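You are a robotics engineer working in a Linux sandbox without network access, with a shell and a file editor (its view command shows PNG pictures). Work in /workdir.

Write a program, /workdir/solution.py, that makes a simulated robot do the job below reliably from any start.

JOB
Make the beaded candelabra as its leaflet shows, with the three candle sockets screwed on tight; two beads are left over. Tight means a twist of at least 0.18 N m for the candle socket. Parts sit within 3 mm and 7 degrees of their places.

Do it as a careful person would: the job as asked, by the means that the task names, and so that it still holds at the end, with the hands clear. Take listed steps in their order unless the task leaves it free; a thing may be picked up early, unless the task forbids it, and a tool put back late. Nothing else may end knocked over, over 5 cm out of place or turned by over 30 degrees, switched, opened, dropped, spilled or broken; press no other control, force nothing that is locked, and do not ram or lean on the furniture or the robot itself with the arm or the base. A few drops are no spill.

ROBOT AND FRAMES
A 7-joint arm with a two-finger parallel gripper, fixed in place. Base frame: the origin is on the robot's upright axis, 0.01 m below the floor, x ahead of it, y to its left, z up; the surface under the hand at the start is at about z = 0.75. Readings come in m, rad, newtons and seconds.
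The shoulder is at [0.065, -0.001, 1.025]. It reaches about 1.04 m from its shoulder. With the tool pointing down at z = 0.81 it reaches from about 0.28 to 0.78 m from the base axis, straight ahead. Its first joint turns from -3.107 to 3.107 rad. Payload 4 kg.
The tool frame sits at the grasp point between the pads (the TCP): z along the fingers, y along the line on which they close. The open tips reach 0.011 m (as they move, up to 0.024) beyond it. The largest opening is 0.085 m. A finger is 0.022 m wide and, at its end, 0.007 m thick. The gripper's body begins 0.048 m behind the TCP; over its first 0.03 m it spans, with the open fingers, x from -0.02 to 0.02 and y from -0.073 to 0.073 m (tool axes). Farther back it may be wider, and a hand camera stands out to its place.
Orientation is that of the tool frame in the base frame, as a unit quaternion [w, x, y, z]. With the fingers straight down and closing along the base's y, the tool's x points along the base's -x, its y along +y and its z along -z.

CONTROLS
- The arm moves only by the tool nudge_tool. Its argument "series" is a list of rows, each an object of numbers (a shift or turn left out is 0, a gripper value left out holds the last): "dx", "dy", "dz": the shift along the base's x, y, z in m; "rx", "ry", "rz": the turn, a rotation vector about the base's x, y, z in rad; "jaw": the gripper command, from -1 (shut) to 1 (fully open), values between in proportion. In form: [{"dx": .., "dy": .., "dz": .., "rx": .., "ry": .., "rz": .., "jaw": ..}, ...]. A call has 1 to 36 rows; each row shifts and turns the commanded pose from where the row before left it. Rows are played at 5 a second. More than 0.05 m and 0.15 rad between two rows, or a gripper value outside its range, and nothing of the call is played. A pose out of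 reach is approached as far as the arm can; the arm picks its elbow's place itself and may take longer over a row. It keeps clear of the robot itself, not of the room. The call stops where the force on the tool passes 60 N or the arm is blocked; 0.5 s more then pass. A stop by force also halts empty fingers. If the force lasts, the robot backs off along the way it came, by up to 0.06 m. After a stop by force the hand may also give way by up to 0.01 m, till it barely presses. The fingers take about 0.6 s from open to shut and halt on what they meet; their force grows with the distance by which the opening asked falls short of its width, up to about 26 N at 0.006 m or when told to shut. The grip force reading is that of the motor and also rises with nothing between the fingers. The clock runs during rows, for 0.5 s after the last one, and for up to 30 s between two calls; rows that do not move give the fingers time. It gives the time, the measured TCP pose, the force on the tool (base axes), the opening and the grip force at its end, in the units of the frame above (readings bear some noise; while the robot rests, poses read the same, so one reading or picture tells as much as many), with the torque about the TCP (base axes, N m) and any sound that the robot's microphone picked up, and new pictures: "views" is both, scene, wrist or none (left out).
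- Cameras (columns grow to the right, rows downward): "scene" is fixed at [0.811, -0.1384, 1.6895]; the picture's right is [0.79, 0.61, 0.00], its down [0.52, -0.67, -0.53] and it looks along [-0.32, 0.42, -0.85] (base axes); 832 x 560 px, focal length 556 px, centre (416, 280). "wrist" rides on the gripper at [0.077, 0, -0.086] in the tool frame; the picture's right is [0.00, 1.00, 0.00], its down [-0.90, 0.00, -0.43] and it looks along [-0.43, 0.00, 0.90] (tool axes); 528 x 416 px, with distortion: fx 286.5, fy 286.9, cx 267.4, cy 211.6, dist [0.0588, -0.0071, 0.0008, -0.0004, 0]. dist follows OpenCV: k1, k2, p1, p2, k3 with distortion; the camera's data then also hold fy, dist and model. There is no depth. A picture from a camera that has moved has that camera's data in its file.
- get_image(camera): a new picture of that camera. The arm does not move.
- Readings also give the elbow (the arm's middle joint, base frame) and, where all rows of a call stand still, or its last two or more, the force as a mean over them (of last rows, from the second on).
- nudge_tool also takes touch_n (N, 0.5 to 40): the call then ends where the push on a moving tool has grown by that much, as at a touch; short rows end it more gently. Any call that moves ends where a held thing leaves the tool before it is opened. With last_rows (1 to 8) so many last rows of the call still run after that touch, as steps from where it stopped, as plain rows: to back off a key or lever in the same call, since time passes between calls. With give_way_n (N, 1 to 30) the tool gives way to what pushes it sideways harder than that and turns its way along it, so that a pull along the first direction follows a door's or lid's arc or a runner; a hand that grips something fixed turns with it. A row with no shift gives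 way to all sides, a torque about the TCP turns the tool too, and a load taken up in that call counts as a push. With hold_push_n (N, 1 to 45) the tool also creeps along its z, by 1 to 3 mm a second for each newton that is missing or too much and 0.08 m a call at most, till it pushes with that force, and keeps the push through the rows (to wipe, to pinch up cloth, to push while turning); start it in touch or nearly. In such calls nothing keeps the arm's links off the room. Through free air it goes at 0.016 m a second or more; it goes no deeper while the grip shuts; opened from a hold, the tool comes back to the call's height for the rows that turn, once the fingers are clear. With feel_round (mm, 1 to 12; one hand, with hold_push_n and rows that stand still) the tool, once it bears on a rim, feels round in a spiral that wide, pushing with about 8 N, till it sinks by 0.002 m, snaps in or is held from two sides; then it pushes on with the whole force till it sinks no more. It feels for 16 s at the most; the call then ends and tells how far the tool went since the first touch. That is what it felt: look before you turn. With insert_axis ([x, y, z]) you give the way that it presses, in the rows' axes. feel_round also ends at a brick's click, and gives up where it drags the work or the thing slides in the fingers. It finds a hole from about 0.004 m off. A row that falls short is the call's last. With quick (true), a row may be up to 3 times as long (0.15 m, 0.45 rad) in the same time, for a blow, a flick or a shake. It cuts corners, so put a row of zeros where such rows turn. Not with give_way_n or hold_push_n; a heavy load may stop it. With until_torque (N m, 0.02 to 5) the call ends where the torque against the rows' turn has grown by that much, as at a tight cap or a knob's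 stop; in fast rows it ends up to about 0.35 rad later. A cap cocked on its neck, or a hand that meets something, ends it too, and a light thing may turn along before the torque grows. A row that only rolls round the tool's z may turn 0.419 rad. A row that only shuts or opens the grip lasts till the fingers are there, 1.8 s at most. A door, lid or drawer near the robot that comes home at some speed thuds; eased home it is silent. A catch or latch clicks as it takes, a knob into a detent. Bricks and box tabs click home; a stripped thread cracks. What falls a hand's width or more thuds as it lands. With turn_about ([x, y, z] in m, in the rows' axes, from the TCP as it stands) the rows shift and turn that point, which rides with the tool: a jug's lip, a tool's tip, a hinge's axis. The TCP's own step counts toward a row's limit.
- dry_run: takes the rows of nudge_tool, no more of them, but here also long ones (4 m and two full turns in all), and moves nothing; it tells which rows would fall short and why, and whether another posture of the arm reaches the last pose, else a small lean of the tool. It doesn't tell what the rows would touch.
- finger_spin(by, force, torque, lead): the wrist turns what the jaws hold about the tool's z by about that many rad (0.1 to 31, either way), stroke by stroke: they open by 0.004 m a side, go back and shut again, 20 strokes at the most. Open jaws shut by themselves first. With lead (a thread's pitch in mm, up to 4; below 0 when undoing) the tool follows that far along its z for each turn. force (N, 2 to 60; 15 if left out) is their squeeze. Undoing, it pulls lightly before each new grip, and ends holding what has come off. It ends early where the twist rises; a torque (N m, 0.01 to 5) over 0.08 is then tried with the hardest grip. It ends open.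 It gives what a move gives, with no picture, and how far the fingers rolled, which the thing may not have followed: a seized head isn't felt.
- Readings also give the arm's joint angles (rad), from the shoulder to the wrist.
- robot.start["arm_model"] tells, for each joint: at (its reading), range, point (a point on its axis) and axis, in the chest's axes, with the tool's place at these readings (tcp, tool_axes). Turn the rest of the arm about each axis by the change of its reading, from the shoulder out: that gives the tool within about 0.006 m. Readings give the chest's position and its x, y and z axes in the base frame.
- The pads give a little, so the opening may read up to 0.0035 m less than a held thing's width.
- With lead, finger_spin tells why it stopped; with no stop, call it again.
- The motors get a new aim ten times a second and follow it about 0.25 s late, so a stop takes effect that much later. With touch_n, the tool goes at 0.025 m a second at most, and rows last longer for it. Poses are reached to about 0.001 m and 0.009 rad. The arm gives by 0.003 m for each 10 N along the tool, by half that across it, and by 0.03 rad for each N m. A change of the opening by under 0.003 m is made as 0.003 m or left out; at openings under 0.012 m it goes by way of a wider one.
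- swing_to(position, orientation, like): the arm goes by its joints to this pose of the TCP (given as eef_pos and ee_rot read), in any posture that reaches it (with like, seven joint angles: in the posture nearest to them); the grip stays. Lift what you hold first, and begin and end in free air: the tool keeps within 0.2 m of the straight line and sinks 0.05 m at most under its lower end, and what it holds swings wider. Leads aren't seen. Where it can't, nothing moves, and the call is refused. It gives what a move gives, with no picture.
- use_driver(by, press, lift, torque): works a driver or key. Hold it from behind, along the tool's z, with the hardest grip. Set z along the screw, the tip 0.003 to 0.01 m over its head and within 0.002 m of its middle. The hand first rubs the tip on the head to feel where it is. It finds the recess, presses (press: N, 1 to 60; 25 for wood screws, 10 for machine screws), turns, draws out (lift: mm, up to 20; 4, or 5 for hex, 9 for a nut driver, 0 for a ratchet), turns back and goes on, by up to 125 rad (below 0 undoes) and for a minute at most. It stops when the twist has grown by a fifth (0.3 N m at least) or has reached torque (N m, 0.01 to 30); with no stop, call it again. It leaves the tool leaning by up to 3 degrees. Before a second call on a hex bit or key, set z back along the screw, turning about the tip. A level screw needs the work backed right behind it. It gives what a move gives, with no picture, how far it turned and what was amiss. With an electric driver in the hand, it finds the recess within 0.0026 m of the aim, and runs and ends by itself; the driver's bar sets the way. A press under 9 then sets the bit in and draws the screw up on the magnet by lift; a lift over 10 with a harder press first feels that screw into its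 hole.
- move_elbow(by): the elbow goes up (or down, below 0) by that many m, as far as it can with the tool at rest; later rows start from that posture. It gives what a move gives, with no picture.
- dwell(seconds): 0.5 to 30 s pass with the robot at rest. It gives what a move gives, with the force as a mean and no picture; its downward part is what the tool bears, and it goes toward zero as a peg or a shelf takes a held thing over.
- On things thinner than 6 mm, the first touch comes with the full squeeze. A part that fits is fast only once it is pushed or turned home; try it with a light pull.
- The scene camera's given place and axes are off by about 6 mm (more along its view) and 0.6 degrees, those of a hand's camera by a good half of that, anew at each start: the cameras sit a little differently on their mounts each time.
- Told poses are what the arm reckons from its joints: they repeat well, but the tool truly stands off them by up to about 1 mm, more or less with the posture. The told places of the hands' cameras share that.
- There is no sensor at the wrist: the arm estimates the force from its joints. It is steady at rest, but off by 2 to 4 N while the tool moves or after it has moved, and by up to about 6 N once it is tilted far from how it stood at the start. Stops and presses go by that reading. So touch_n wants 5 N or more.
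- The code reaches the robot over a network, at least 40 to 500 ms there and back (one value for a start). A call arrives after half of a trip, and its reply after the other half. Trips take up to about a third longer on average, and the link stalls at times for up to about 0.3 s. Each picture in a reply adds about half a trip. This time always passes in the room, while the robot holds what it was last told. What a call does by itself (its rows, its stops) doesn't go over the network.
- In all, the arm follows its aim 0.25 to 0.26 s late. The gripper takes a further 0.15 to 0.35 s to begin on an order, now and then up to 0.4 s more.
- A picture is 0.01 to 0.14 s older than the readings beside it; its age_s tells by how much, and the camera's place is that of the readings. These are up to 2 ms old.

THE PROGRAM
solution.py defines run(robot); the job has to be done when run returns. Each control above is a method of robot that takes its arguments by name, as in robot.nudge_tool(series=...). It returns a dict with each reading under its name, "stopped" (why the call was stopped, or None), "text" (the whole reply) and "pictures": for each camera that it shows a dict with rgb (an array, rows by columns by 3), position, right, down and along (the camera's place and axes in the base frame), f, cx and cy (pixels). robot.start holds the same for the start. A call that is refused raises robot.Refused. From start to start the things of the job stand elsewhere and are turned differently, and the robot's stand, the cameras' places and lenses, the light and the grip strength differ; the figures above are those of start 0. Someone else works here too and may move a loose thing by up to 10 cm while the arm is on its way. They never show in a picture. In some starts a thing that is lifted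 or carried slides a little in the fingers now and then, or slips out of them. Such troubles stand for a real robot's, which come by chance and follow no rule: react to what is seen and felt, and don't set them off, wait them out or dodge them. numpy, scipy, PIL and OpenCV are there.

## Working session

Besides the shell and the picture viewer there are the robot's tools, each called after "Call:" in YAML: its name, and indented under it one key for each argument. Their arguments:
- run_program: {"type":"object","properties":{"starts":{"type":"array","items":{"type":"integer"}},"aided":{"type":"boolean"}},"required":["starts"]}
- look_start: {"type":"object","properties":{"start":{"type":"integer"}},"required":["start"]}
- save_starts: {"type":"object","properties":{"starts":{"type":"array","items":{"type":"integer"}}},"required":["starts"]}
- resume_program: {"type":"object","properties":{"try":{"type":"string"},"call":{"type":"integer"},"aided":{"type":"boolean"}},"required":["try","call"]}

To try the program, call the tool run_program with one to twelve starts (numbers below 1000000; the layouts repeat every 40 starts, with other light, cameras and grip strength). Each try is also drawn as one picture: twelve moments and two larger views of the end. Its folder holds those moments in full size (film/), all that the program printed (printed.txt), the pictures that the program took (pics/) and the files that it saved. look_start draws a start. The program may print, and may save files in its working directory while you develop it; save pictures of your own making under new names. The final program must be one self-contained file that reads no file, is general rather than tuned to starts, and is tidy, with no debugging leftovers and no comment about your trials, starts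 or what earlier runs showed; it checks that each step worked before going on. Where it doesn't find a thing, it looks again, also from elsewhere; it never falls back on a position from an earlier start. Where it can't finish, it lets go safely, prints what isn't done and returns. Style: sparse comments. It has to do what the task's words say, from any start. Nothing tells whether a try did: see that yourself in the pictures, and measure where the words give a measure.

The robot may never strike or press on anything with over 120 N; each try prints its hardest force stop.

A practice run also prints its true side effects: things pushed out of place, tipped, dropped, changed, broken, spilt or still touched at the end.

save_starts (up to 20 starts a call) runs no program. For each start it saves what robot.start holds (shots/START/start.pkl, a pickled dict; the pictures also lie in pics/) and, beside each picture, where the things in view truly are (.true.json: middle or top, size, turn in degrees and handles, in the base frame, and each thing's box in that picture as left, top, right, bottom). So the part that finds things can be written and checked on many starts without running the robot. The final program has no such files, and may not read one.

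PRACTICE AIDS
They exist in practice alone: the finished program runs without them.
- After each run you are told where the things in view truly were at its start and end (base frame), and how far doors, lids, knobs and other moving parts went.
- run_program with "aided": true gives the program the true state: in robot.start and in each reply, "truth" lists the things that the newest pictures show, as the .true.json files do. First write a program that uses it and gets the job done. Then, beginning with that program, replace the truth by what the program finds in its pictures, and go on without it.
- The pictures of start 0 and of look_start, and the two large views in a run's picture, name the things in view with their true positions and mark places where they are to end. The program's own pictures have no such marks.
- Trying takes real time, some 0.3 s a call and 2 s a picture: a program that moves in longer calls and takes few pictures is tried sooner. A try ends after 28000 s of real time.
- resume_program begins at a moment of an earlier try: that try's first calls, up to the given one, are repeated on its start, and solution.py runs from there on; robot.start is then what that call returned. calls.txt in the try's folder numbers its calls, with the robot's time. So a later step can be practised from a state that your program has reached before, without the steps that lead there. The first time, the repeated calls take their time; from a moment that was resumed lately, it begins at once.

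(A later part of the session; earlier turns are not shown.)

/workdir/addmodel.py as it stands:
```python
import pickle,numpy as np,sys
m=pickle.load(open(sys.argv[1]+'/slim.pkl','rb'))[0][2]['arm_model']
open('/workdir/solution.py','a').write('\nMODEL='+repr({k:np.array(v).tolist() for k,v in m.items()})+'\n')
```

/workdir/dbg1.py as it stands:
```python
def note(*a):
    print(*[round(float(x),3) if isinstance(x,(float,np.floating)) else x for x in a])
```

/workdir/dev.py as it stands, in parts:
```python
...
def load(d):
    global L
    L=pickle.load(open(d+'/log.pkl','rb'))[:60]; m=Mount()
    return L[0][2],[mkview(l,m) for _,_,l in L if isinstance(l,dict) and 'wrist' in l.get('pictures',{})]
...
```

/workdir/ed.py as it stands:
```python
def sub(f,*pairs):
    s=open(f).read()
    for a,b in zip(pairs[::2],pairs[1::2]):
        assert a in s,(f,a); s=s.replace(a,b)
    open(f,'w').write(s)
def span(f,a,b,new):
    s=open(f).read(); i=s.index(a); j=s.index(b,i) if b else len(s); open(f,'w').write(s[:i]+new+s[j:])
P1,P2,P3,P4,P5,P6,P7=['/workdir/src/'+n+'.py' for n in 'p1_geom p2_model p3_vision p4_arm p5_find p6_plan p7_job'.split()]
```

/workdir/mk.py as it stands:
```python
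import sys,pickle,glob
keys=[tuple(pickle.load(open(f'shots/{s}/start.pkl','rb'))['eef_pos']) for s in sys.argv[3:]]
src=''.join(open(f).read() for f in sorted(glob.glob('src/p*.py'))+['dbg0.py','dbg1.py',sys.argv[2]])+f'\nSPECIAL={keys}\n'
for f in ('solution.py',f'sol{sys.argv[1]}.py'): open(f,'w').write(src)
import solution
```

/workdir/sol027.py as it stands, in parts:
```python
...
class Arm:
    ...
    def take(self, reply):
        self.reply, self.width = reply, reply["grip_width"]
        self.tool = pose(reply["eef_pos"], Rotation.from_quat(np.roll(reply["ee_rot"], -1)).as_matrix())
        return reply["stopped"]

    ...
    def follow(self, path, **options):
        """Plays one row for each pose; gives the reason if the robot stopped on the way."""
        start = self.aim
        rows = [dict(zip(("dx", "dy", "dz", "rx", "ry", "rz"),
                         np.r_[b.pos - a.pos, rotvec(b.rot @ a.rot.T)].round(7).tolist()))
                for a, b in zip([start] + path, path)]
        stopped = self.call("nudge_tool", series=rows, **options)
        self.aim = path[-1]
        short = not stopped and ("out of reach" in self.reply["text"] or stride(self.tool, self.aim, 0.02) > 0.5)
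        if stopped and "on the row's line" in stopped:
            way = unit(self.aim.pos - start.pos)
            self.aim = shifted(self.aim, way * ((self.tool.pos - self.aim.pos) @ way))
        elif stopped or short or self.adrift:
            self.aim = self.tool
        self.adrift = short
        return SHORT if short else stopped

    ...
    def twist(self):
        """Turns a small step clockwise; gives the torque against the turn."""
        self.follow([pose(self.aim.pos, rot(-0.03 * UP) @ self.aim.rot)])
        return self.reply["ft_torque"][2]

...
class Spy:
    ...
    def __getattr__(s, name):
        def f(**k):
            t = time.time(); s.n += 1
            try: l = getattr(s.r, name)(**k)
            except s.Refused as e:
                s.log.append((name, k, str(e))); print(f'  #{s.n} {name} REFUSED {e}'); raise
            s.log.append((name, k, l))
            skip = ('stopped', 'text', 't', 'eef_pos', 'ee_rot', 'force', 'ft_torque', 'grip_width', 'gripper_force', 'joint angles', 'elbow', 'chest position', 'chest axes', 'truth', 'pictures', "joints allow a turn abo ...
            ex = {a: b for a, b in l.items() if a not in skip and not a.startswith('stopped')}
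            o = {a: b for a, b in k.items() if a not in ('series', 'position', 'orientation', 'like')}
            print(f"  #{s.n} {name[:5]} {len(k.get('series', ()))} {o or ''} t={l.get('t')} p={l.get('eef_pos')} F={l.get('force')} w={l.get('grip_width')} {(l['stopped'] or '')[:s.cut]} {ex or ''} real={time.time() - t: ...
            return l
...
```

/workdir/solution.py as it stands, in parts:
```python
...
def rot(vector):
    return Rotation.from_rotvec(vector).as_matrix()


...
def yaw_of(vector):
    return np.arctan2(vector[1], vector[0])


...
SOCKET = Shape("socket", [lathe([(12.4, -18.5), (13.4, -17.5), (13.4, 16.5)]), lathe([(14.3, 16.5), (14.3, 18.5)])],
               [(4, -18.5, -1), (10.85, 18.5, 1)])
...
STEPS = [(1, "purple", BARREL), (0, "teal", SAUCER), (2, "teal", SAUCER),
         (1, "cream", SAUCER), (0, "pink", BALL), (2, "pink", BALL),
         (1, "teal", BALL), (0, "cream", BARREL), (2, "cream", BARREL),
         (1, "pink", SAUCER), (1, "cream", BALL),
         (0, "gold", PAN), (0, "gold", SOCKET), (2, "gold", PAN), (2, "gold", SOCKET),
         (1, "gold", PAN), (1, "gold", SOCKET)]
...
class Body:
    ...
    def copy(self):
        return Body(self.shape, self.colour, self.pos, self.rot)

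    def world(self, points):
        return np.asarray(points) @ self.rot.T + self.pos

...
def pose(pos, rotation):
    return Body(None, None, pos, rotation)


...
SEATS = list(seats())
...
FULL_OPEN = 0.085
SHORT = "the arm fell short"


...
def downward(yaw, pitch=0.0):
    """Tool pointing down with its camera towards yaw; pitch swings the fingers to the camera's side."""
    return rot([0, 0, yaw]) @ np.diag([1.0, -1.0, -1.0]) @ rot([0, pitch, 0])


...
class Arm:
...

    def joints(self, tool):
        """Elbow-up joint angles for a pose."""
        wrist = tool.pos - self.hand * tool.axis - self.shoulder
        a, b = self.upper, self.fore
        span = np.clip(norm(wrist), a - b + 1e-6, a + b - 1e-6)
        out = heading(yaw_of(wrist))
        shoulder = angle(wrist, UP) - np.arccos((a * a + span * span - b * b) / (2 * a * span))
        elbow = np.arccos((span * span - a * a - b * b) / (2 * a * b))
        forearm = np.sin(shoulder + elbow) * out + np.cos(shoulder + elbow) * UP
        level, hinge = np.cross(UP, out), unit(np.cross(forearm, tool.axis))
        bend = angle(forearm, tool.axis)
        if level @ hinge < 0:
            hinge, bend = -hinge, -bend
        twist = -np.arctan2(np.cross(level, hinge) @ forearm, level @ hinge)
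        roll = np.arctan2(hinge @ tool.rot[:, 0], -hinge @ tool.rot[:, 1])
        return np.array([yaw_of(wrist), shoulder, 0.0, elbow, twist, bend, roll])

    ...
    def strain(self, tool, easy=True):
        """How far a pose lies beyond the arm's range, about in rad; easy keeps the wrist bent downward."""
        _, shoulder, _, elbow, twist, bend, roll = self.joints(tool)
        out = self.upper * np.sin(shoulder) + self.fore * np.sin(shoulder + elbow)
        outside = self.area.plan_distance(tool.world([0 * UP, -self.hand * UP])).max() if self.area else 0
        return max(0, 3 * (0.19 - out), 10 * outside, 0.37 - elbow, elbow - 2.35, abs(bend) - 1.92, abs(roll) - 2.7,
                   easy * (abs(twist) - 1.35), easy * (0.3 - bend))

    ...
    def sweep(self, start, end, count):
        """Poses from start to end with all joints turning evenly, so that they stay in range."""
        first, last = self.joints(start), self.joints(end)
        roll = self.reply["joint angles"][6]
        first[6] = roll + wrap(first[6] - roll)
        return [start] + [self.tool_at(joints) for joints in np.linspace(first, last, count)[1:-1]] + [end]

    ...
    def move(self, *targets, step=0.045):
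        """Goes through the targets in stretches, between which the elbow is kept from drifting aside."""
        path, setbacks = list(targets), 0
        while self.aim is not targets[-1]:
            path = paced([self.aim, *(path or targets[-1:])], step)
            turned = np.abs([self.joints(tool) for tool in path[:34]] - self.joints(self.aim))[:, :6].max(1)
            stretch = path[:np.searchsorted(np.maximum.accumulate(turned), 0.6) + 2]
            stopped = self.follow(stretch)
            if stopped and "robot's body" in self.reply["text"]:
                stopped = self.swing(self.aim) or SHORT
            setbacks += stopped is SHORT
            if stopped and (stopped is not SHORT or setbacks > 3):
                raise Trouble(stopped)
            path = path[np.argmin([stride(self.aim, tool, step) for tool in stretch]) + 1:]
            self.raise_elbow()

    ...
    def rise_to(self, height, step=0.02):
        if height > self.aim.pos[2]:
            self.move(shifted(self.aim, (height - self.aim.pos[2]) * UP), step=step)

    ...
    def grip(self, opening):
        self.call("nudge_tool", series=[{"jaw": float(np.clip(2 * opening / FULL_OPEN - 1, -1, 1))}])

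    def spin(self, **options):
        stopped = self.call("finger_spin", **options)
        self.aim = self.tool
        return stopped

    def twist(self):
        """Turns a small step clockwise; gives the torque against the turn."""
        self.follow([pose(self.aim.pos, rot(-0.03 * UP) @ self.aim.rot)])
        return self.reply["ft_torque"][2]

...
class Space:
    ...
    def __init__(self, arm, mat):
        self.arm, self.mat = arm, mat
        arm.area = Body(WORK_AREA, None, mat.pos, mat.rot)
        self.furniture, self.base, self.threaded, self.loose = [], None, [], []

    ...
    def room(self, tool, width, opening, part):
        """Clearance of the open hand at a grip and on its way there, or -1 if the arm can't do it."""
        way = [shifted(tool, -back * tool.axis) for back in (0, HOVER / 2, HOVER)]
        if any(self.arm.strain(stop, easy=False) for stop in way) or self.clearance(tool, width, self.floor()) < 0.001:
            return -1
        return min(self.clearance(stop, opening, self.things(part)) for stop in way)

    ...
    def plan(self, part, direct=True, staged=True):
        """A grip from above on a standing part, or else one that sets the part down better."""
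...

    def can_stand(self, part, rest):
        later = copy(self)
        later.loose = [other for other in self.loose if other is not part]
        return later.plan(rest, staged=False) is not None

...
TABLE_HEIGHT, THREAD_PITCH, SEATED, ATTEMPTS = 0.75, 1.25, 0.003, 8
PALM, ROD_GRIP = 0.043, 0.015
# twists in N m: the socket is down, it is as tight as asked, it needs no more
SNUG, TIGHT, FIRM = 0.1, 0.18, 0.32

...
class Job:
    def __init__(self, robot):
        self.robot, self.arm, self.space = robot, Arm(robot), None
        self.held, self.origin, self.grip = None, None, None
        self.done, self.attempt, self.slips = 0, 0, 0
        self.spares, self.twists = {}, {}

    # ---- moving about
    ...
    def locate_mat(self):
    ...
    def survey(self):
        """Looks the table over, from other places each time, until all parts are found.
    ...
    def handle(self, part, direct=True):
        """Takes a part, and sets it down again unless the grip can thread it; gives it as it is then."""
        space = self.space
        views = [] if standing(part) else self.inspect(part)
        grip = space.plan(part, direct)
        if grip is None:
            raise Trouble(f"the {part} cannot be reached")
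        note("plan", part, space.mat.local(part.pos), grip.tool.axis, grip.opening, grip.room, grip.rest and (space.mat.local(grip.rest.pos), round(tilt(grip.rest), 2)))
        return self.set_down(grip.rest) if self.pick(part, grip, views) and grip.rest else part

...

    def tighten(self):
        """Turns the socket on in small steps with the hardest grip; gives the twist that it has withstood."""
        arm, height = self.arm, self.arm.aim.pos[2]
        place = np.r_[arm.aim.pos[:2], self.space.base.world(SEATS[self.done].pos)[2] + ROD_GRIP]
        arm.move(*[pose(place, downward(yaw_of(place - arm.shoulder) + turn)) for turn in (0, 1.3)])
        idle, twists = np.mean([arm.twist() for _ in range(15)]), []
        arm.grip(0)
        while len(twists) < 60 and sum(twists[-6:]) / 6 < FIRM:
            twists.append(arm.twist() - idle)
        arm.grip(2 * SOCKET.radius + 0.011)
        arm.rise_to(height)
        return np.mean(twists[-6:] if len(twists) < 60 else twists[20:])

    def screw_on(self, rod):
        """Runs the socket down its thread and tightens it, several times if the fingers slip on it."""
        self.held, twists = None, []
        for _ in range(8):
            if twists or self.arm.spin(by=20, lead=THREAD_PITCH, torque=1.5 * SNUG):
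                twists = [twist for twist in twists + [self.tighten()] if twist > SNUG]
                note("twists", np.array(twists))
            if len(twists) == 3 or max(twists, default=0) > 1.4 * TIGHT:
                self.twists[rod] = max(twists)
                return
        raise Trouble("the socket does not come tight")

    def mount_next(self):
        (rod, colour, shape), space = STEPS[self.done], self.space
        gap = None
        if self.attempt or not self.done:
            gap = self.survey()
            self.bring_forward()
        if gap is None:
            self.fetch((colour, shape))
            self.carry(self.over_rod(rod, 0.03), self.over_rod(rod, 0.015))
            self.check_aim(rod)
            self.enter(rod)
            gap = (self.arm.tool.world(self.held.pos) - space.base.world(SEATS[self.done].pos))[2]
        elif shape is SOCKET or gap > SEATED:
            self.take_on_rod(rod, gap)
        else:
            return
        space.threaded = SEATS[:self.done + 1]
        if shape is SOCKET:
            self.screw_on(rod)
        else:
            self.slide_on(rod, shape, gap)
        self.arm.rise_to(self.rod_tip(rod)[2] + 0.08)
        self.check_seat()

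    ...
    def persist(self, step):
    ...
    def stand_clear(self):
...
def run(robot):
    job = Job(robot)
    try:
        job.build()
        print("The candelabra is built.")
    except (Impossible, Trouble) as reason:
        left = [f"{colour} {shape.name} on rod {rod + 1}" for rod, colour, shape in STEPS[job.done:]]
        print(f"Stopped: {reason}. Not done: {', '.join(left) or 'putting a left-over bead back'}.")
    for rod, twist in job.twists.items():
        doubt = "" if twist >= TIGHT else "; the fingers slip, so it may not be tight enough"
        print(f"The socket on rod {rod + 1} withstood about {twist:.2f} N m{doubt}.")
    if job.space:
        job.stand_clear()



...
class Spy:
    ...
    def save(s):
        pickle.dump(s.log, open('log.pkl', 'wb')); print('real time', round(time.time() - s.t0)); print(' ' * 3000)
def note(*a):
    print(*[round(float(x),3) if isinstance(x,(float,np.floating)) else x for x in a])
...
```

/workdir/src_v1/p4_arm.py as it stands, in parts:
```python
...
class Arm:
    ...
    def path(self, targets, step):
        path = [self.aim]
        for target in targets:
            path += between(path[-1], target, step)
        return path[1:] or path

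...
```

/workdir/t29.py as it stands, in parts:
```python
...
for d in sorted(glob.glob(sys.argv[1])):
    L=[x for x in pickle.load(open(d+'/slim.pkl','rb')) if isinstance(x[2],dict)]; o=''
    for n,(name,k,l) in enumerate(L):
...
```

```bash
cd /workdir && cat > t30.py <<'EOF'
import sys,pickle,glob,numpy as np
import matplotlib; matplotlib.use('Agg'); import matplotlib.pyplot as plt
D=sorted(glob.glob(sys.argv[1])); fig,ax=plt.subplots(len(D),1,figsize=(12,1.6*len(D)),squeeze=False)
for a,d in zip(ax[:,0],D):
    L=[x for x in pickle.load(open(d+'/slim.pkl','rb')) if isinstance(x[2],dict)]
    R=np.array([(l['ft_torque'][2],l['grip_width']<.03,l['gripper_force']) for n,k,l in L if n=='nudge_tool' and len(k['series'])==1 and -.045<k['series'][0].get('rz',0)<-.015])
    a.scatter(range(len(R)),R[:,0],c=['r' if g else 'b' for g in R[:,1]],s=8); a.grid(); a.set_ylabel(d[9:]+' g%.0f'%R[:,2].max())
plt.tight_layout(); plt.savefig('v/a.png',dpi=80)
EOF
python t30.py 'runs/02[567]*' 2>&1 | tail -3; for s in 12 19 35 36; do grep -n -B7 "fell short" runs/027_start$s/printed.txt | cut -c1-170 | tail -8; done
```

```text
    import matplotlib; matplotlib.use('Agg'); import matplotlib.pyplot as plt
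    ^^^^^^^^^^^^^^^^^
ModuleNotFoundError: No module named 'matplotlib'
808-  #644 nudge 17  t=1412.4 p=[0.6178, 0.0213, 0.8027] F=[0.5, 0.8, -1.0] w=0.0267  {'out of reach, approached as far as the arm can': 'row 14 (row 14: joint 7 at its e
809-  #645 move_ 0 {'by': 0.2} t=1413.4 p=[0.6177, 0.0217, 0.8029] F=[0.4, 0.9, -1.1] w=0.0267  {'out of reach, approached as far as the arm can': 'row 1'} real=0.9
810-  #646 nudge 5  t=1414.2 p=[0.6176, 0.0217, 0.8029] F=[0.5, 0.8, -1.2] w=0.0267  {'out of reach, approached as far as the arm can': 'row 1 (row 1: joint 7 at its end 
811-  #647 move_ 0 {'by': 0.2} t=1415.2 p=[0.6176, 0.0217, 0.8029] F=[0.4, 0.7, -1.1] w=0.0267  {'out of reach, approached as far as the arm can': 'row 1'} real=0.9
812-  #648 nudge 5  t=1416.0 p=[0.6176, 0.0217, 0.8029] F=[0.4, 0.8, -1.0] w=0.0267  {'out of reach, approached as far as the arm can': 'row 1 (row 1: joint 7 at its end 
813-  #649 move_ 0 {'by': 0.2} t=1417.0 p=[0.6176, 0.0217, 0.8029] F=[0.5, 0.6, -1.1] w=0.0267  {'out of reach, approached as far as the arm can': 'row 1'} real=0.9
814-  #650 nudge 5  t=1417.8 p=[0.6176, 0.0217, 0.8029] F=[0.3, 0.8, -1.0] w=0.0267  {'out of reach, approached as far as the arm can': 'row 1 (row 1: joint 7 at its end 
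815:Trying again: the arm fell short
712-  #560 nudge 17  t=1230.2 p=[0.4908, 0.1697, 0.8065] F=[-1.6, -0.5, -1.1] w=0.0269  {'out of reach, approached as far as the arm can': 'row 13 (row 13: joint 7 at its
713-  #561 move_ 0 {'by': 0.2} t=1231.2 p=[0.4906, 0.17, 0.8067] F=[-1.7, -0.6, -0.8] w=0.0269  {'out of reach, approached as far as the arm can': 'row 1'} real=1.0
714-  #562 nudge 5  t=1232.4 p=[0.4896, 0.1704, 0.8074] F=[-1.7, -0.3, -1.4] w=0.0269  {'out of reach, approached as far as the arm can': 'row 1 (row 1: joint 2, 7 at its
715-  #563 move_ 0 {'by': 0.2} t=1233.4 p=[0.4899, 0.17, 0.8077] F=[-1.6, -0.2, -1.5] w=0.0269  {'out of reach, approached as far as the arm can': 'row 1'} real=1.1
716-  #564 nudge 5  t=1234.3 p=[0.4884, 0.1705, 0.8084] F=[-1.2, -0.2, -1.7] w=0.0269  {'out of reach, approached as far as the arm can': 'row 1 (row 1: joint 2, 7 at its
717-  #565 move_ 0 {'by': 0.2} t=1235.3 p=[0.4889, 0.1707, 0.8084] F=[-1.4, -0.4, -1.1] w=0.0269  {'out of reach, approached as far as the arm can': 'row 1'} real=1.2
718-  #566 nudge 5  t=1236.2 p=[0.4877, 0.1706, 0.8081] F=[-1.0, -0.3, -1.3] w=0.0269  {'out of reach, approached as far as the arm can': 'row 1 (row 1: joint 2, 7 at its
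719:Trying again: the arm fell short
897-  #716 nudge 11  t=1570.6 p=[0.679, 0.1906, 0.7981] F=[0.7, 2.6, -1.6] w=0.0268  {'out of reach, approached as far as the arm can': 'row 2 (row 2: joint 7 at its end 
898-  #717 move_ 0 {'by': 0.2} t=1571.4 p=[0.6789, 0.1908, 0.7984] F=[0.8, 2.4, -1.5] w=0.0268  {'out of reach, approached as far as the arm can': 'row 1'} real=0.9
899-  #718 nudge 10  t=1572.8 p=[0.6783, 0.1906, 0.7983] F=[1.5, 2.3, -0.4] w=0.0268  {'out of reach, approached as far as the arm can': 'row 1 (row 1: joint 7 at its end
900-  #719 move_ 0 {'by': 0.2} t=1573.7 p=[0.6785, 0.19, 0.7987] F=[2.9, 2.5, -2.0] w=0.0268  {'out of reach, approached as far as the arm can': 'row 1'} real=1.0
901-  #720 nudge 10  t=1574.5 p=[0.6784, 0.1903, 0.7988] F=[2.8, 2.5, -2.1] w=0.0268  {'out of reach, approached as far as the arm can': 'row 1 (row 1: joint 7 at its end
902-  #721 move_ 0 {'by': 0.2} t=1575.4 p=[0.6784, 0.1903, 0.7987] F=[2.9, 2.5, -2.0] w=0.0268  {'out of reach, approached as far as the arm can': 'row 1'} real=0.9
903-  #722 nudge 10  t=1576.3 p=[0.6784, 0.1903, 0.7987] F=[2.9, 2.6, -2.1] w=0.0268  {'out of reach, approached as far as the arm can': 'row 1 (row 1: joint 7 at its end
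904:Trying again: the arm fell short
690-  #526 nudge 8  t=1186.1 p=[0.561, 0.2733, 0.8066] F=[-1.1, 0.9, -0.3] w=0.0267  {'out of reach, approached as far as the arm can': 'row 1 (row 1: joint 7 at its end 
691-  #527 move_ 0 {'by': 0.2} t=1187.2 p=[0.5611, 0.273, 0.8066] F=[-1.0, 1.2, -1.0] w=0.0267  {'out of reach, approached as far as the arm can': 'row 1'} real=1.1
692-  #528 nudge 8  t=1188.2 p=[0.561, 0.2732, 0.8064] F=[-1.0, 1.2, -1.1] w=0.0267  {'out of reach, approached as far as the arm can': 'row 1 (row 1: joint 7 at its end 
693-  #529 move_ 0 {'by': 0.2} t=1189.3 p=[0.5615, 0.273, 0.8064] F=[-1.3, 1.5, -0.4] w=0.0267  {'out of reach, approached as far as the arm can': 'row 1'} real=1.1
694-  #530 nudge 8  t=1190.3 p=[0.5613, 0.2732, 0.8063] F=[-1.3, 1.5, -0.4] w=0.0267  {'out of reach, approached as far as the arm can': 'row 1 (row 1: joint 7 at its end
695-  #531 move_ 0 {'by': 0.2} t=1191.3 p=[0.5613, 0.2732, 0.8063] F=[-1.2, 1.5, -0.3] w=0.0267  {'out of reach, approached as far as the arm can': 'row 1'} real=1.0
696-  #532 nudge 8  t=1192.2 p=[0.5613, 0.2732, 0.8063] F=[-1.3, 1.6, -0.3] w=0.0267  {'out of reach, approached as far as the arm can': 'row 1 (row 1: joint 7 at its end
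697:Trying again: the arm fell short
```

```bash
cd /workdir && cat t23.py; python t23.py runs/027_start19 'range(555,566)'; python t23.py runs/027_start35 'range(711,718)'; python - <<'EOF'
import pickle,numpy as np
L=pickle.load(open('runs/027_start19/slim.pkl','rb'))
print(np.array(L[0][2]['arm_model']['range']))
print(L[560][2]['text'][-600:])
print([round(r['rz'],2) for r in L[560][1]['series']])
print([round(r['rz'],2) for r in L[559][1]['series']])
EOF
cat > t30.py <<'EOF'
import sys,pickle,glob,numpy as np,cv2
D=sorted(glob.glob(sys.argv[1])); im=np.full((130*len(D),1300,3),255,np.uint8)
for j,d in enumerate(D):
    L=[x for x in pickle.load(open(d+'/slim.pkl','rb')) if isinstance(x[2],dict)]
    R=np.array([(l['ft_torque'][2],l['grip_width']<.03,l['gripper_force']) for n,k,l in L if n=='nudge_tool' and len(k['series'])==1 and .015<abs(k['series'][0].get('rz',0))<.045])
    Y=lambda t:int(130*j+95-t*110)
    for t in (-.2,0,.2,.4,.6): cv2.line(im,(0,Y(t)),(1300,Y(t)),(200,200,200) if t else (0,0,0))
    for i,r in enumerate(R): cv2.circle(im,(10+3*i,Y(r[0])),2,(0,0,255) if r[1] else (255,0,0),-1)
    cv2.putText(im,d[5:]+' g%.0f'%R[:,2].max(),(1100,130*j+20),0,.5,(0,0,0))
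cv2.imwrite('v/a.png',im)
EOF
python t30.py 'runs/02[567]*'
```

```text
import pickle,sys,numpy as np,glob,os
np.set_printoptions(suppress=True,precision=2,linewidth=200)
d=sys.argv[1]; L=pickle.load(open(d+'/slim.pkl','rb'))
for i in eval(sys.argv[2]):
    n,k,l=L[i]
    if isinstance(l,str): print(i,n,l); continue
    print(i,n[:5],len(k.get('series',[])),np.array(l['eef_pos']),np.array(l['joint angles']),np.round(l['elbow'],3).tolist(),(l['stopped'] or '')[:150])
555 move_ 0 [0.48 0.19 0.81] [ 0.32  0.6  -0.31  2.08  1.1   0.41 -0.76] [0.287, 0.068, 1.372] 
556 nudge 5 [0.49 0.2  0.81] [-0.08  0.7  -0.7   2.02  1.02  0.47  0.16] [0.328, -0.027, 1.349] 
557 move_ 0 [0.49 0.2  0.81] [ 0.21  0.6  -0.28  2.03  0.43  0.29  0.69] [0.293, 0.043, 1.373] 
558 nudge 7 [0.49 0.2  0.81] [-0.34  0.84 -0.86  1.95  0.69  0.44  1.61] [0.348, -0.112, 1.31] 
559 move_ 0 [0.49 0.2  0.81] [-0.03  0.67 -0.35  1.96 -0.32  0.37  2.52] [0.318, -0.012, 1.357] 
560 nudge 17 [0.49 0.17 0.81] [-0.61  2.09 -2.23  1.85  1.53  1.65  3.06] [0.352, -0.225, 0.82] 
561 move_ 0 [0.49 0.17 0.81] [-0.61  2.09 -2.23  1.85  1.53  1.65  3.06] [0.352, -0.225, 0.821] 
562 nudge 5 [0.49 0.17 0.81] [-0.47  2.2  -2.49  1.86  1.63  1.87  3.06] [0.358, -0.171, 0.781] 
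563 move_ 0 [0.49 0.17 0.81] [-0.5   2.18 -2.45  1.86  1.62  1.83  3.06] [0.357, -0.18, 0.786] 
564 nudge 5 [0.49 0.17 0.81] [-0.47  2.2  -2.49  1.86  1.63  1.87  3.06] [0.358, -0.17, 0.78] 
565 move_ 0 [0.49 0.17 0.81] [-0.5   2.18 -2.44  1.86  1.61  1.82  3.06] [0.357, -0.182, 0.788] 
711 move_ 0 [0.69 0.2  0.8 ] [ 0.21  0.84 -0.17  1.63  0.79  0.19  0.09] [0.368, 0.06, 1.305] 
712 nudge 4 [0.7  0.22 0.8 ] [-0.1   0.98 -0.63  1.52  0.93  0.36  0.73] [0.404, -0.041, 1.263] 
713 move_ 0 [0.7  0.22 0.8 ] [ 0.09  0.89 -0.27  1.53  0.09  0.24  1.41] [0.386, 0.024, 1.29] 
714 nudge 13 [0.69 0.2  0.8 ] [-0.44  1.4  -1.29  1.19  0.79  0.95  3.07] [0.431, -0.184, 1.103] 
715 move_ 0 [0.69 0.2  0.8 ] [-0.43  1.4  -1.29  1.19  0.79  0.95  3.07] [0.431, -0.183, 1.104] 
716 nudge 11 [0.68 0.19 0.8 ] [-0.42  1.74 -1.92  1.18  1.4   1.38  3.05] [0.434, -0.184, 0.962] 
717 move_ 0 [0.68 0.19 0.8 ] [-0.42  1.73 -1.92  1.18  1.4   1.38  3.05] [0.434, -0.184, 0.963] 
[[-3.05433  3.05433]
 [-2.19911  2.19911]
 [-3.05433  3.05433]
 [ 0.03491  2.53073]
 [-3.05433  3.05433]
 [-2.04204  2.04204]
 [-3.05433  3.05433]]
t: 1230.2
eef_pos: [0.4908, 0.1697, 0.8065]
ee_rot: [0.164, -0.447, 0.812, 0.336]
force: [-1.6, -0.5, -1.1]
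ft_torque: [0.04, -0.37, -0.11]
grip_width: 0.0269
gripper_force: 22.6
joint angles: [-0.614, 2.089, -2.234, 1.852, 1.534, 1.651, 3.063]
elbow: [0.3522, -0.2251, 0.8199]
out of reach, approached as far as the arm can: row 13 (row 13: joint 7 at its end (1 is at the shoulder); short by 0.004 m and 0.122 rad)
joints allow a turn about the tool's z of: [6.283, 0.0]
chest position: [0.0001, -0.0001, 1.0249]
chest axes: [[1.0, 0.0, 0.0], [0.0, 1.0, 0.0], [0.0, 0.0, 1.0]]
[0.14, 0.13, 0.13, 0.12, 0.13, 0.12, 0.12, 0.12, 0.11, 0.11, 0.11, 0.1, 0.1, 0.1, 0.09, 0.09, 0.08]Traceback (most recent call last):
  File "<stdin>", line 6, in <module>
KeyError: 'series'
```

View /workdir/v/a.png

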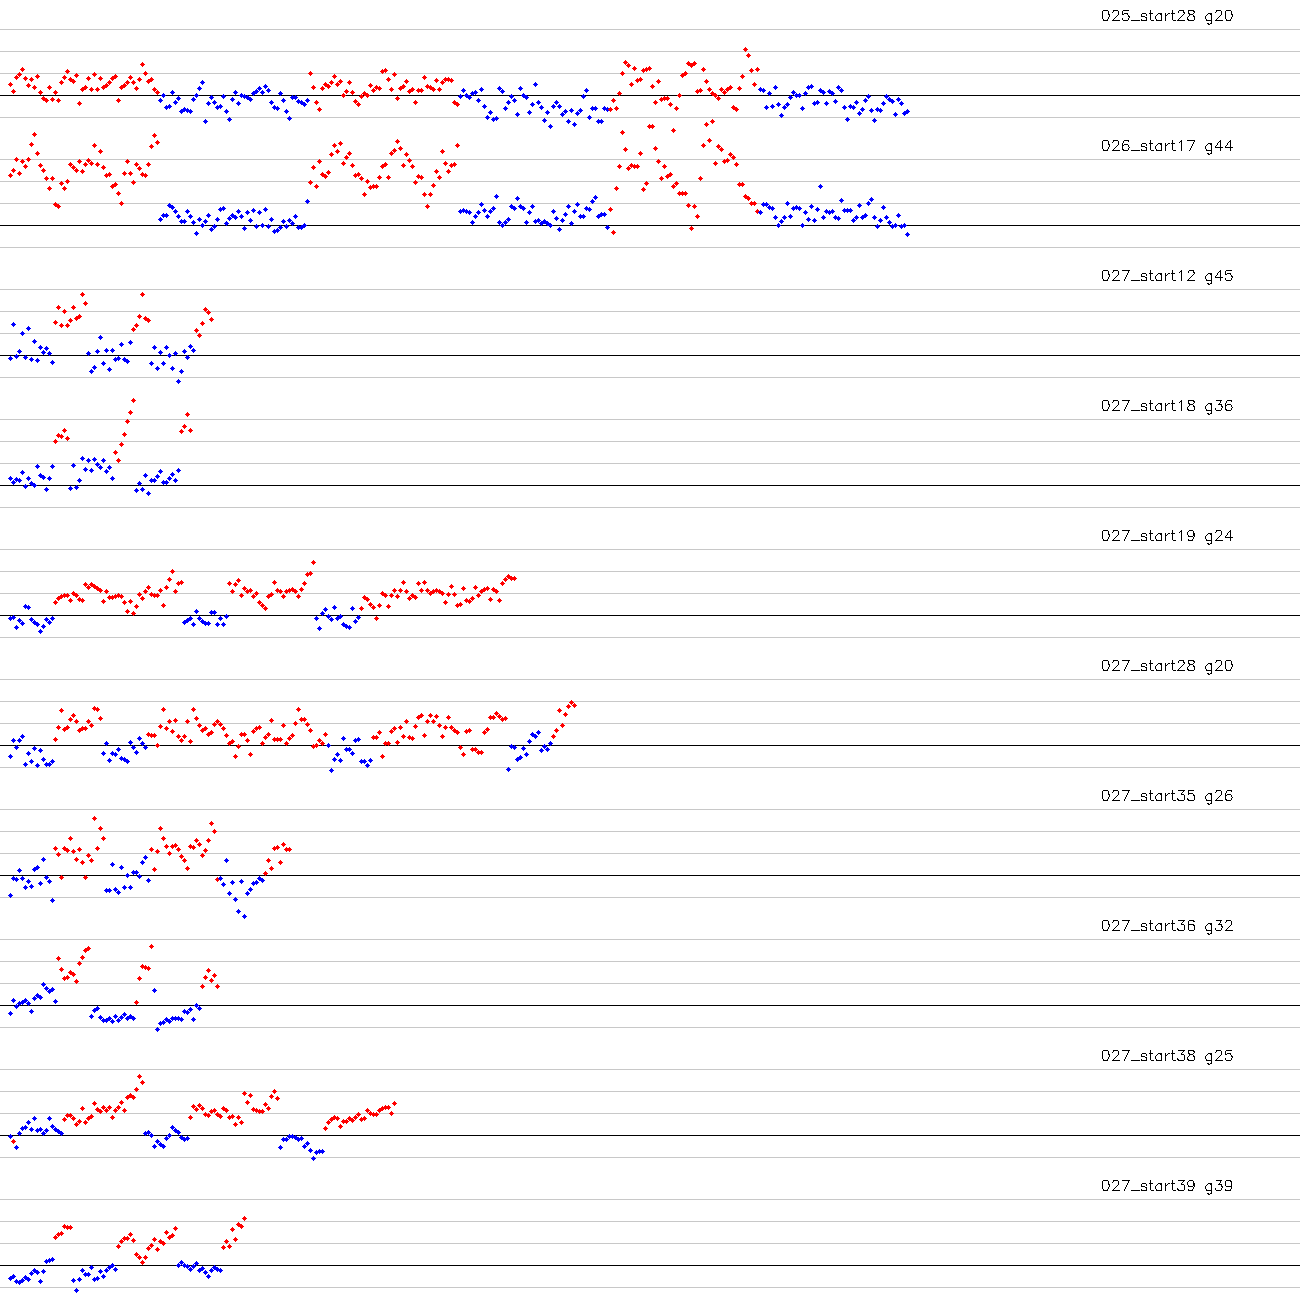

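```bash
cd /workdir && for s in 12 19 35 36; do grep -n "^plan\|fell short" runs/027_start$s/printed.txt | grep -B1 -A1 "fell short" | cut -c1-170; done; python t23.py runs/027_start19 'range(545,556)'; echo;  python t23.py runs/027_start35 'range(700,712)'; echo; python t23.py runs/027_start12 'range(630,645)'; grep -c "fell short" runs/01[458]*/printed.txt | grep -v ":0"; grep -n -A22 "def joints" sol018.py | tail -14;  grep -n -A8 "def strain" sol018.py
```

```text
599:plan gold socket [ 0.333 -0.138  0.013] [ 0.345 -0.487 -0.802] 0.045 0.05 (array([ 0.32 , -0.   ,  0.019]), 0.01)
625:Trying again: the arm fell short
695:plan gold socket [ 0.333 -0.137  0.013] [ 0.346 -0.487 -0.802] 0.045 0.05 (array([ 0.32 , -0.   ,  0.019]), 0.01)
720:Trying again: the arm fell short
790:plan gold socket [ 0.333 -0.137  0.013] [ 0.344 -0.488 -0.802] 0.045 0.05 (array([ 0.32 , -0.   ,  0.019]), 0.01)
815:Trying again: the arm fell short
884:plan gold socket [ 0.333 -0.136  0.013] [ 0.341 -0.49  -0.802] 0.045 0.05 (array([ 0.32 , -0.   ,  0.019]), 0.01)
416:plan gold socket [ 0.18  -0.06   0.013] [ 0.542 -0.251 -0.802] 0.045 0.03 (array([ 0.18 , -0.06 ,  0.019]), 0.0)
440:Trying again: the arm fell short
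508:plan gold socket [ 0.082 -0.026  0.013] [ 0.077  0.14  -0.987] 0.045 0.011 (array([ 0.08 , -0.1  ,  0.014]), 1.57)
--
694:plan gold socket [ 0.181 -0.061  0.013] [ 0.542 -0.251 -0.802] 0.045 0.039 (array([ 0.18 , -0.06 ,  0.019]), 0.0)
719:Trying again: the arm fell short
785:plan gold socket [ 0.181 -0.06   0.013] [ 0.286 -0.13  -0.949] 0.045 0.037 (array([ 0.18 , -0.06 ,  0.014]), 1.58)
783:plan gold socket [ 0.346 -0.004  0.013] [ 0.594 -0.402 -0.697] 0.045 0.05 (array([ 0.32 , -0.   ,  0.019]), 0.01)
808:Trying again: the arm fell short
879:plan gold socket [ 0.347 -0.004  0.013] [ 0.592 -0.404 -0.697] 0.045 0.05 (array([ 0.32 , -0.   ,  0.019]), 0.0)
904:Trying again: the arm fell short
973:plan gold socket [ 0.347 -0.003  0.013] [ 0.595 -0.401 -0.697] 0.045 0.05 (array([ 0.32 , -0.   ,  0.019]), 0.01)
675:plan gold socket [ 0.138 -0.029  0.014] [ 0.717 -0.024 -0.697] 0.045 0.018 (array([0.22 , 0.   , 0.019]), 0.0)
697:Trying again: the arm fell short
769:plan gold socket [ 0.135 -0.029  0.014] [ 0.717  0.002 -0.697] 0.045 0.017 (array([0.22 , 0.   , 0.019]), 0.0)
545 nudge 16 [0.44 0.17 0.83] [ 1.27  0.64  0.69  2.16  0.37  0.33 -0.58] [0.142, 0.242, 1.359] 
546 move_ 0 [0.44 0.17 0.83] [ 1.06  0.58  0.39  2.15  0.8   0.43 -1.  ] [0.179, 0.201, 1.375] 
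547 nudge 7 [0.44 0.18 0.83] [ 1.48  0.72  0.84  2.25  0.56  0.18 -1.81] [0.093, 0.279, 1.338] 
548 move_ 0 [0.44 0.18 0.83] [ 1.07  0.59  0.24  2.24  1.29  0.5  -2.52] [0.178, 0.202, 1.375] 
549 nudge 1 [0.44 0.18 0.83] [ 1.07  0.59  0.24  2.24  1.29  0.5  -2.52] [0.178, 0.202, 1.375] 
550 nudge 2 [0.45 0.18 0.81] [ 1.06  0.64  0.28  2.24  1.4   0.45 -2.61] [0.189, 0.217, 1.361] 
551 nudge 8 [0.47 0.17 0.78] [ 1.02  0.74  0.32  2.22  1.62  0.39 -2.82] [0.215, 0.24, 1.333] 
552 nudge 1 [0.47 0.17 0.78] [ 1.02  0.74  0.32  2.22  1.63  0.39 -2.82] [0.215, 0.24, 1.333] 
553 nudge 2 [0.47 0.17 0.8 ] [ 0.9   0.67  0.2   2.2   1.48  0.43 -2.46] [0.226, 0.201, 1.355] 
554 nudge 8 [0.48 0.19 0.81] [ 0.12  0.67 -0.59  2.08  1.29  0.56 -0.9 ] [0.316, 0.024, 1.358] 
555 move_ 0 [0.48 0.19 0.81] [ 0.32  0.6  -0.31  2.08  1.1   0.41 -0.76] [0.287, 0.068, 1.372] 

700 nudge 1 [0.61 0.09 0.83] [ 0.14  0.72 -0.2   1.61  0.51  0.72  1.89] [0.335, 0.033, 1.341] 
701 nudge 16 [0.6  0.09 0.84] [ 0.96  0.81  0.73  1.79  0.21  0.49 -0.24] [0.242, 0.25, 1.31] 
702 move_ 0 [0.6  0.1  0.84] [ 0.73  0.73  0.35  1.78  0.71  0.6  -0.67] [0.274, 0.185, 1.337] 
703 nudge 9 [0.57 0.11 0.81] [ 1.22  0.99  0.9   2.02  0.46  0.12 -1.75] [0.191, 0.329, 1.253] 
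704 move_ 0 [0.57 0.11 0.81] [ 0.73  0.79  0.16  2.    1.51  0.64 -2.62] [0.286, 0.196, 1.321] 
705 nudge 1 [0.57 0.11 0.81] [ 0.73  0.79  0.16  2.    1.51  0.64 -2.62] [0.286, 0.196, 1.321] 
706 nudge 2 [0.59 0.11 0.8 ] [ 0.71  0.83  0.17  1.98  1.56  0.61 -2.66] [0.299, 0.199, 1.308] 
707 nudge 9 [0.61 0.09 0.77] [ 0.66  0.91  0.19  1.94  1.66  0.57 -2.74] [0.326, 0.2, 1.283] 
708 nudge 1 [0.61 0.09 0.77] [ 0.66  0.91  0.19  1.94  1.66  0.57 -2.74] [0.326, 0.2, 1.283] 
709 nudge 7 [0.66 0.15 0.79] [ 0.41  0.81 -0.01  1.78  1.49  0.35 -1.54] [0.341, 0.118, 1.315] 
710 nudge 6 [0.69 0.2  0.79] [-0.07  0.96 -0.66  1.62  1.44  0.49 -0.34] [0.401, -0.031, 1.27] 
711 move_ 0 [0.69 0.2  0.8 ] [ 0.21  0.84 -0.17  1.63  0.79  0.19  0.09] [0.368, 0.06, 1.305] 

630 move_ 0 [ 0.49 -0.05  0.82] [ 0.53  0.61  0.39  2.12  0.78  0.43 -0.94] [0.272, 0.117, 1.369] 
631 nudge 7 [ 0.49 -0.03  0.83] [ 0.92  0.74  0.81  2.2   0.54  0.19 -1.78] [0.24, 0.224, 1.332] 
632 move_ 0 [ 0.49 -0.03  0.83] [ 0.5   0.61  0.21  2.19  1.29  0.52 -2.49] [0.276, 0.112, 1.368] 
633 nudge 1 [ 0.49 -0.03  0.83] [ 0.5   0.61  0.21  2.19  1.28  0.52 -2.49] [0.276, 0.113, 1.368] 
634 nudge 2 [ 0.5  -0.04  0.81] [ 0.49  0.66  0.24  2.18  1.37  0.47 -2.56] [0.292, 0.118, 1.355] 
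635 nudge 8 [ 0.52 -0.06  0.78] [ 0.46  0.76  0.29  2.16  1.56  0.4  -2.73] [0.324, 0.126, 1.328] 
636 nudge 1 [ 0.52 -0.06  0.78] [ 0.46  0.76  0.29  2.16  1.56  0.4  -2.74] [0.324, 0.126, 1.327] 
637 nudge 2 [ 0.52 -0.06  0.8 ] [ 0.36  0.69  0.18  2.14  1.45  0.44 -2.41] [0.314, 0.09, 1.348] 
638 nudge 9 [ 0.56 -0.01  0.8 ] [-0.24  0.68 -0.42  1.99  1.19  0.42 -0.65] [0.312, -0.068, 1.355] 
639 move_ 0 [ 0.56 -0.01  0.8 ] [-0.15  0.65 -0.29  2.    1.07  0.35 -0.56] [0.31, -0.043, 1.361] 
640 nudge 4 [0.58 0.   0.8 ] [-0.43  0.74 -0.61  1.93  1.06  0.4   0.12] [0.312, -0.124, 1.338] 
641 move_ 0 [0.58 0.   0.8 ] [-0.29  0.68 -0.39  1.94  0.76  0.29  0.36] [0.311, -0.081, 1.353] 
642 nudge 6 [0.6  0.02 0.8 ] [-0.68  0.9  -0.86  1.85  0.95  0.41  1.2 ] [0.311, -0.211, 1.289] 
643 move_ 0 [0.6  0.02 0.8 ] [-0.24  0.7  -0.15  1.87 -0.69  0.33  2.67] [0.322, -0.071, 1.346] 
644 nudge 17 [0.62 0.02 0.8 ] [-0.94  1.94 -2.01  1.7   1.57  1.31  3.06] [0.279, -0.327, 0.876] 
489-        level, hinge = np.cross(UP, out), unit(np.cross(forearm, tool.axis))
490-        twist = -np.arctan2(np.cross(level, hinge) @ forearm, level @ hinge)
491-        roll = np.arctan2(hinge @ tool.rot[:, 0], -hinge @ tool.rot[:, 1])
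492-        return np.array([yaw_of(wrist), shoulder, 0.0, elbow, twist, angle(forearm, tool.axis), roll])
493-
494-    def tool_at(self, joints):
495-        side, shoulder, _, elbow, twist, bend, roll = joints
496-        upper = rot(side * UP) @ rot([0, shoulder, 0])
497-        fore = upper @ rot([0, elbow, 0])
498-        hand = fore @ rot(-twist * UP) @ rot([0, bend, 0]) @ rot((np.pi - roll) * UP)
499-        return pose(self.shoulder + (self.upper * upper + self.fore * fore + self.hand * hand) @ UP, hand)
500-
501-    def strain(self, tool):
502-        """How far a pose lies beyond the arm's easy range, about in rad."""
501:    def strain(self, tool):
502-        """How far a pose lies beyond the arm's easy range, about in rad."""
503-        _, shoulder, _, elbow, twist, bend, roll = self.joints(tool)
504-        out = self.upper * np.sin(shoulder) + self.fore * np.sin(shoulder + elbow)
505-        return max(0, 3 * (0.19 - out), 0.37 - elbow, elbow - 2.35, abs(twist) - 1.35, 0.3 - bend, bend - 1.92,
506-                   abs(roll) - 2.7)
507-
508-    def reaches(self, tool):
509-        return self.strain(tool) == 0
```

```bash
cd /workdir && python - <<'EOF'
import pickle,glob,numpy as np
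for d in sorted(glob.glob('runs/01[458]*')+glob.glob('runs/027*')):
    L=[x for x in pickle.load(open(d+'/slim.pkl','rb')) if isinstance(x[2],dict)]
    E=np.array([l['elbow'][2] for n,k,l in L]); J=np.array([l['joint angles'] for n,k,l in L])
    print(d[5:8]+d[14:],'%.2f'%E.min(),'%.1f'%abs(J[:,2]).max(),end=' | ')
EOF
echo; grep -n "=====\|Trying again\|Stopped" runs/018_start19/printed.txt | tail -12 | cut -c1-140; grep -n -B3 -m1 "cannot be reached" runs/018_start19/printed.txt | cut -c1-150; ls exp*; cat exp5.py | head -40
```

```text
0140 1.13 1.1 | 0141 1.16 1.2 | 01410 1.12 1.0 | 01414 1.13 1.0 | 01426 1.15 2.7 | 01430 1.11 0.8 | 01431 1.12 2.2 | 01434 1.14 1.3 | 0145 1.09 0.9 | 0149 1.13 0.9 | 01512 1.20 1.0 | 01513 1.12 1.0 | 0152 1.13 0.9 | 01523 1.13 1.1 | 01525 1.12 0.9 | 0153 1.14 1.0 | 01532 1.13 1.1 | 01537 1.15 1.4 | 0154 1.13 1.0 | 0156 1.13 1.9 | 0157 1.14 1.1 | 0158 1.13 0.9 | 01811 1.14 1.2 | 01815 1.10 1.7 | 01817 1.14 0.9 | 01818 1.15 1.2 | 01819 1.13 2.1 | 01820 1.10 1.1 | 01821 1.13 1.0 | 01822 1.13 2.3 | 01824 1.12 1.1 | 01827 1.14 1.2 | 01828 1.15 2.7 | 01833 1.12 1.4 | 02712 0.86 2.1 | 02718 1.13 1.2 | 02719 0.78 2.5 | 02728 1.16 2.5 | 02735 0.91 2.2 | 02736 0.89 2.3 | 02738 1.13 1.1 | 02739 1.12 1.1 | 
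583:Trying again: the gold socket cannot be reached
710:===== 1 gold drip pan
736:===== 1 gold socket
742:Trying again: the gold socket cannot be reached
796:Trying again: the gold socket cannot be reached
849:Trying again: the gold socket cannot be reached
901:Trying again: the gold socket cannot be reached
953:Trying again: the gold socket cannot be reached
1005:Trying again: the gold socket cannot be reached
1057:Trying again: the gold socket cannot be reached
1109:Trying again: the gold socket cannot be reached
1110:Stopped: a step failed again and again. Not done: gold socket on rod 2.
580-  #436 nudge 26  t=1062.1 p=[0.4302, 0.2384, 0.8405] F=[0.7, -1.0, -0.3] w=0.0655   real=4.9
581-  #437 nudge 1 {'views': 'wrist'} t=1063.0 p=[0.4304, 0.2381, 0.8403] F=[0.8, -1.4, -0.4] w=0.0655   real=1.1
582-confirm gold socket [ 0.165  0.545 -0.677] [-0.478 -0.879 -0.003] [0.98, 0.88]
583:Trying again: the gold socket cannot be reached
exp0.py
exp1.py
exp10.py
exp2.py
exp3.py
exp4.py
exp5.py
exp6.py
exp7.py
exp8.py
exp9.py
def run(r):
    robot=Spy(r); robot.cut=140; arm=Arm(robot)
    def q(tag): print('Q',tag,np.round(arm.reply['joint angles'],2),arm.reply['elbow'],arm.tool.pos)
    def swing(tool,like):
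        try: arm.call("swing_to", position=tool.pos.tolist(), like=list(map(float,like)), orientation=np.roll(Rotation.from_matrix(tool.rot).as_quat(), 1).tolist())
        except Trouble as t: print('Q refused',t)
        arm.aim=arm.tool
    arm.rise_to(1.15)
    for J in ([1.0,.27,0,1.5,.1,1.3,0.],[1.2,.6,0,1.15,.1,1.2,0.],[.9,0.,0,2.,.1,.7,0.]):
      for how in ('elbow','swing','roll'):
        T=arm.tool_at(J); swing(T,J); q('home')
        for i in range(7):
            a=arm.aim; R=rot(.06*UP); t=pose(arm.shoulder+R@(a.pos-arm.shoulder),rot(-.4*UP)@a.rot)
            s=arm.follow(between(a,t,4))
            if s: q(s[:60])
            if s and s is not SHORT: break
        q('end')
        if how=='elbow': arm.call('move_elbow',by=.2)
        if how=='swing': swing(arm.tool,arm.joints(arm.tool))
        if how=='roll': arm.follow(between(arm.aim,pose(arm.aim.pos,rot(.4*UP)@arm.aim.rot),4))
        q(how)
    robot.save()
```

```bash
cd /workdir && python - <<'EOF'
from ed import *
sub(P4,'''    def joints(self, tool):
        """Elbow-up joint angles for a pose."""''','''    def joints(self, tool, near=0.0):
        """Elbow-up joint angles for a pose, with the forearm's twist near the given one."""''',
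'''        if level @ hinge < 0:''','''        if (rot(-near * forearm) @ level) @ hinge < 0:''',
'''        first, last = self.joints(start), self.joints(end)
        roll = self.reply["joint angles"][6]
''','''        twist, _, roll = self.reply["joint angles"][4:]
        first, last = self.joints(start, twist), self.joints(end)
''',
'''            turned = np.abs([self.joints(tool) for tool in path[:34]] - self.joints(self.aim))[:, :6].max(1)
            stretch = path[:np.searchsorted(np.maximum.accumulate(turned), 0.6) + 2]
''','''            turned = np.abs([self.joints(tool) for tool in path[:34]] - self.joints(self.aim)) / STRETCH
            stretch = path[:np.searchsorted(np.maximum.accumulate(turned.max(1)), 1) + 2]
''',
'''SHORT = "the arm fell short"
''','''STRETCH = [0.6] * 6 + [1.5]
SHORT = "the arm fell short"
''')
sub(P6,"        self.arm, self.mat = arm, mat\n","        self.arm, self.mat, self.easy = arm, mat, True\n",
"self.arm.strain(stop, easy=False)","self.arm.strain(stop, self.easy)",
'''    def can_stand(self, part, rest):''','''    def awkward_plan(self, part):
        """A plan that may take the part with a nearly straight wrist."""
        bold = copy(self)
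        bold.easy = False
        return bold.plan(part)

    def can_stand(self, part, rest):''')
sub(P7,"        grip = space.plan(part, direct)\n","        grip = space.plan(part, direct) or space.awkward_plan(part)\n",
"SNUG, TIGHT, FIRM = 0.1, 0.18, 0.32","SNUG, TIGHT, FIRM = 0.15, 0.18, 0.4",
"        self.spares, self.twists = {}, {}\n","        self.spares, self.doubtful = {}, set()\n")
span(P7,"    def tighten(self):","    def mount_next(self):",'''    def tighten(self):
        """Turns the socket on in small steps with the hardest grip; gives the most twist that it withstood."""
        arm, height = self.arm, self.arm.aim.pos[2]
        place = np.r_[arm.aim.pos[:2], self.space.base.world(SEATS[self.done].pos)[2] + ROD_GRIP]
        arm.move(*[pose(place, downward(yaw_of(place - arm.shoulder) + turn)) for turn in (0, 1.4)])
        idle = np.mean([arm.twist() for _ in range(22)][-10:])
        arm.grip(0)
        twists, most = [], 0
        while len(twists) < 60 and most < FIRM:
            twists.append(arm.twist() - idle)
            most = max(most, sum(twists[-10:]) / 10)
        arm.grip(2 * SOCKET.radius + 0.011)
        arm.rise_to(height)
        return most

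    def screw_on(self, rod):
        """Runs the socket down its thread and tightens it, several times over if the fingers slip on it."""
        self.held, twists = None, []
        for _ in range(8):
            if self.arm.spin(by=20, lead=THREAD_PITCH, torque=SNUG):
                twists.append(self.tighten())
                note("twists", np.array(twists))
                if twists[-1] >= FIRM or (len(twists) > 2 and min(twists[-2:]) > TIGHT):
                    return
        self.doubtful.add(rod)

''')
span(P7,"    for rod, twist in job.twists.items():","    if job.space:",'''    for rod in job.doubtful:
        print(f"Not sure: the fingers slipped on the socket on rod {rod + 1} before it took {TIGHT} N m.")
''')
EOF
cat > exp11.py <<'EOF'

def run(r):
    robot=Spy(r)
    try:
        r.start['arm_model']=MODEL; r.start['pictures']=r.get_image(camera='scene')['pictures']
        job=Job(robot); job.arm.rise_to(1.0); job.locate_mat(); job.done=DONE; job.space.threaded=SEATS[:DONE]; job.survey()
        while job.done<UNTIL:
            note("=====", STEPS[job.done][0], SEATS[job.done]); job.persist(job.mount_next); job.done+=1
        job.stand_clear()
    except Exception:
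        import traceback; print(traceback.format_exc())
    robot.save()
EOF
python mk.py 028 exp11.py && python addmodel.py runs/018_start19 && echo "DONE,UNTIL=16,17" >> solution.py; sed -n 733,737p runs/018_start19/printed.txt | cut -c1-120
```

```text
  #561 nudge 4  t=1447.7 p=[0.4345, 0.363, 1.0086] F=[0.1, -1.6, -0.7] w=0.0655   real=0.9
  #562 nudge 1 {'views': 'wrist'} t=1448.6 p=[0.4347, 0.363, 1.0084] F=[0.0, -1.7, -0.3] w=0.0655   real=1.0
gap gold drip pan 0.699 [ 0.052 -0.017  1.291]
===== 1 gold socket
  #563 nudge 5  t=1450.6 p=[0.4394, 0.2541, 0.8831] F=[-0.8, -1.8, 0.1] w=0.0655   real=1.4
```

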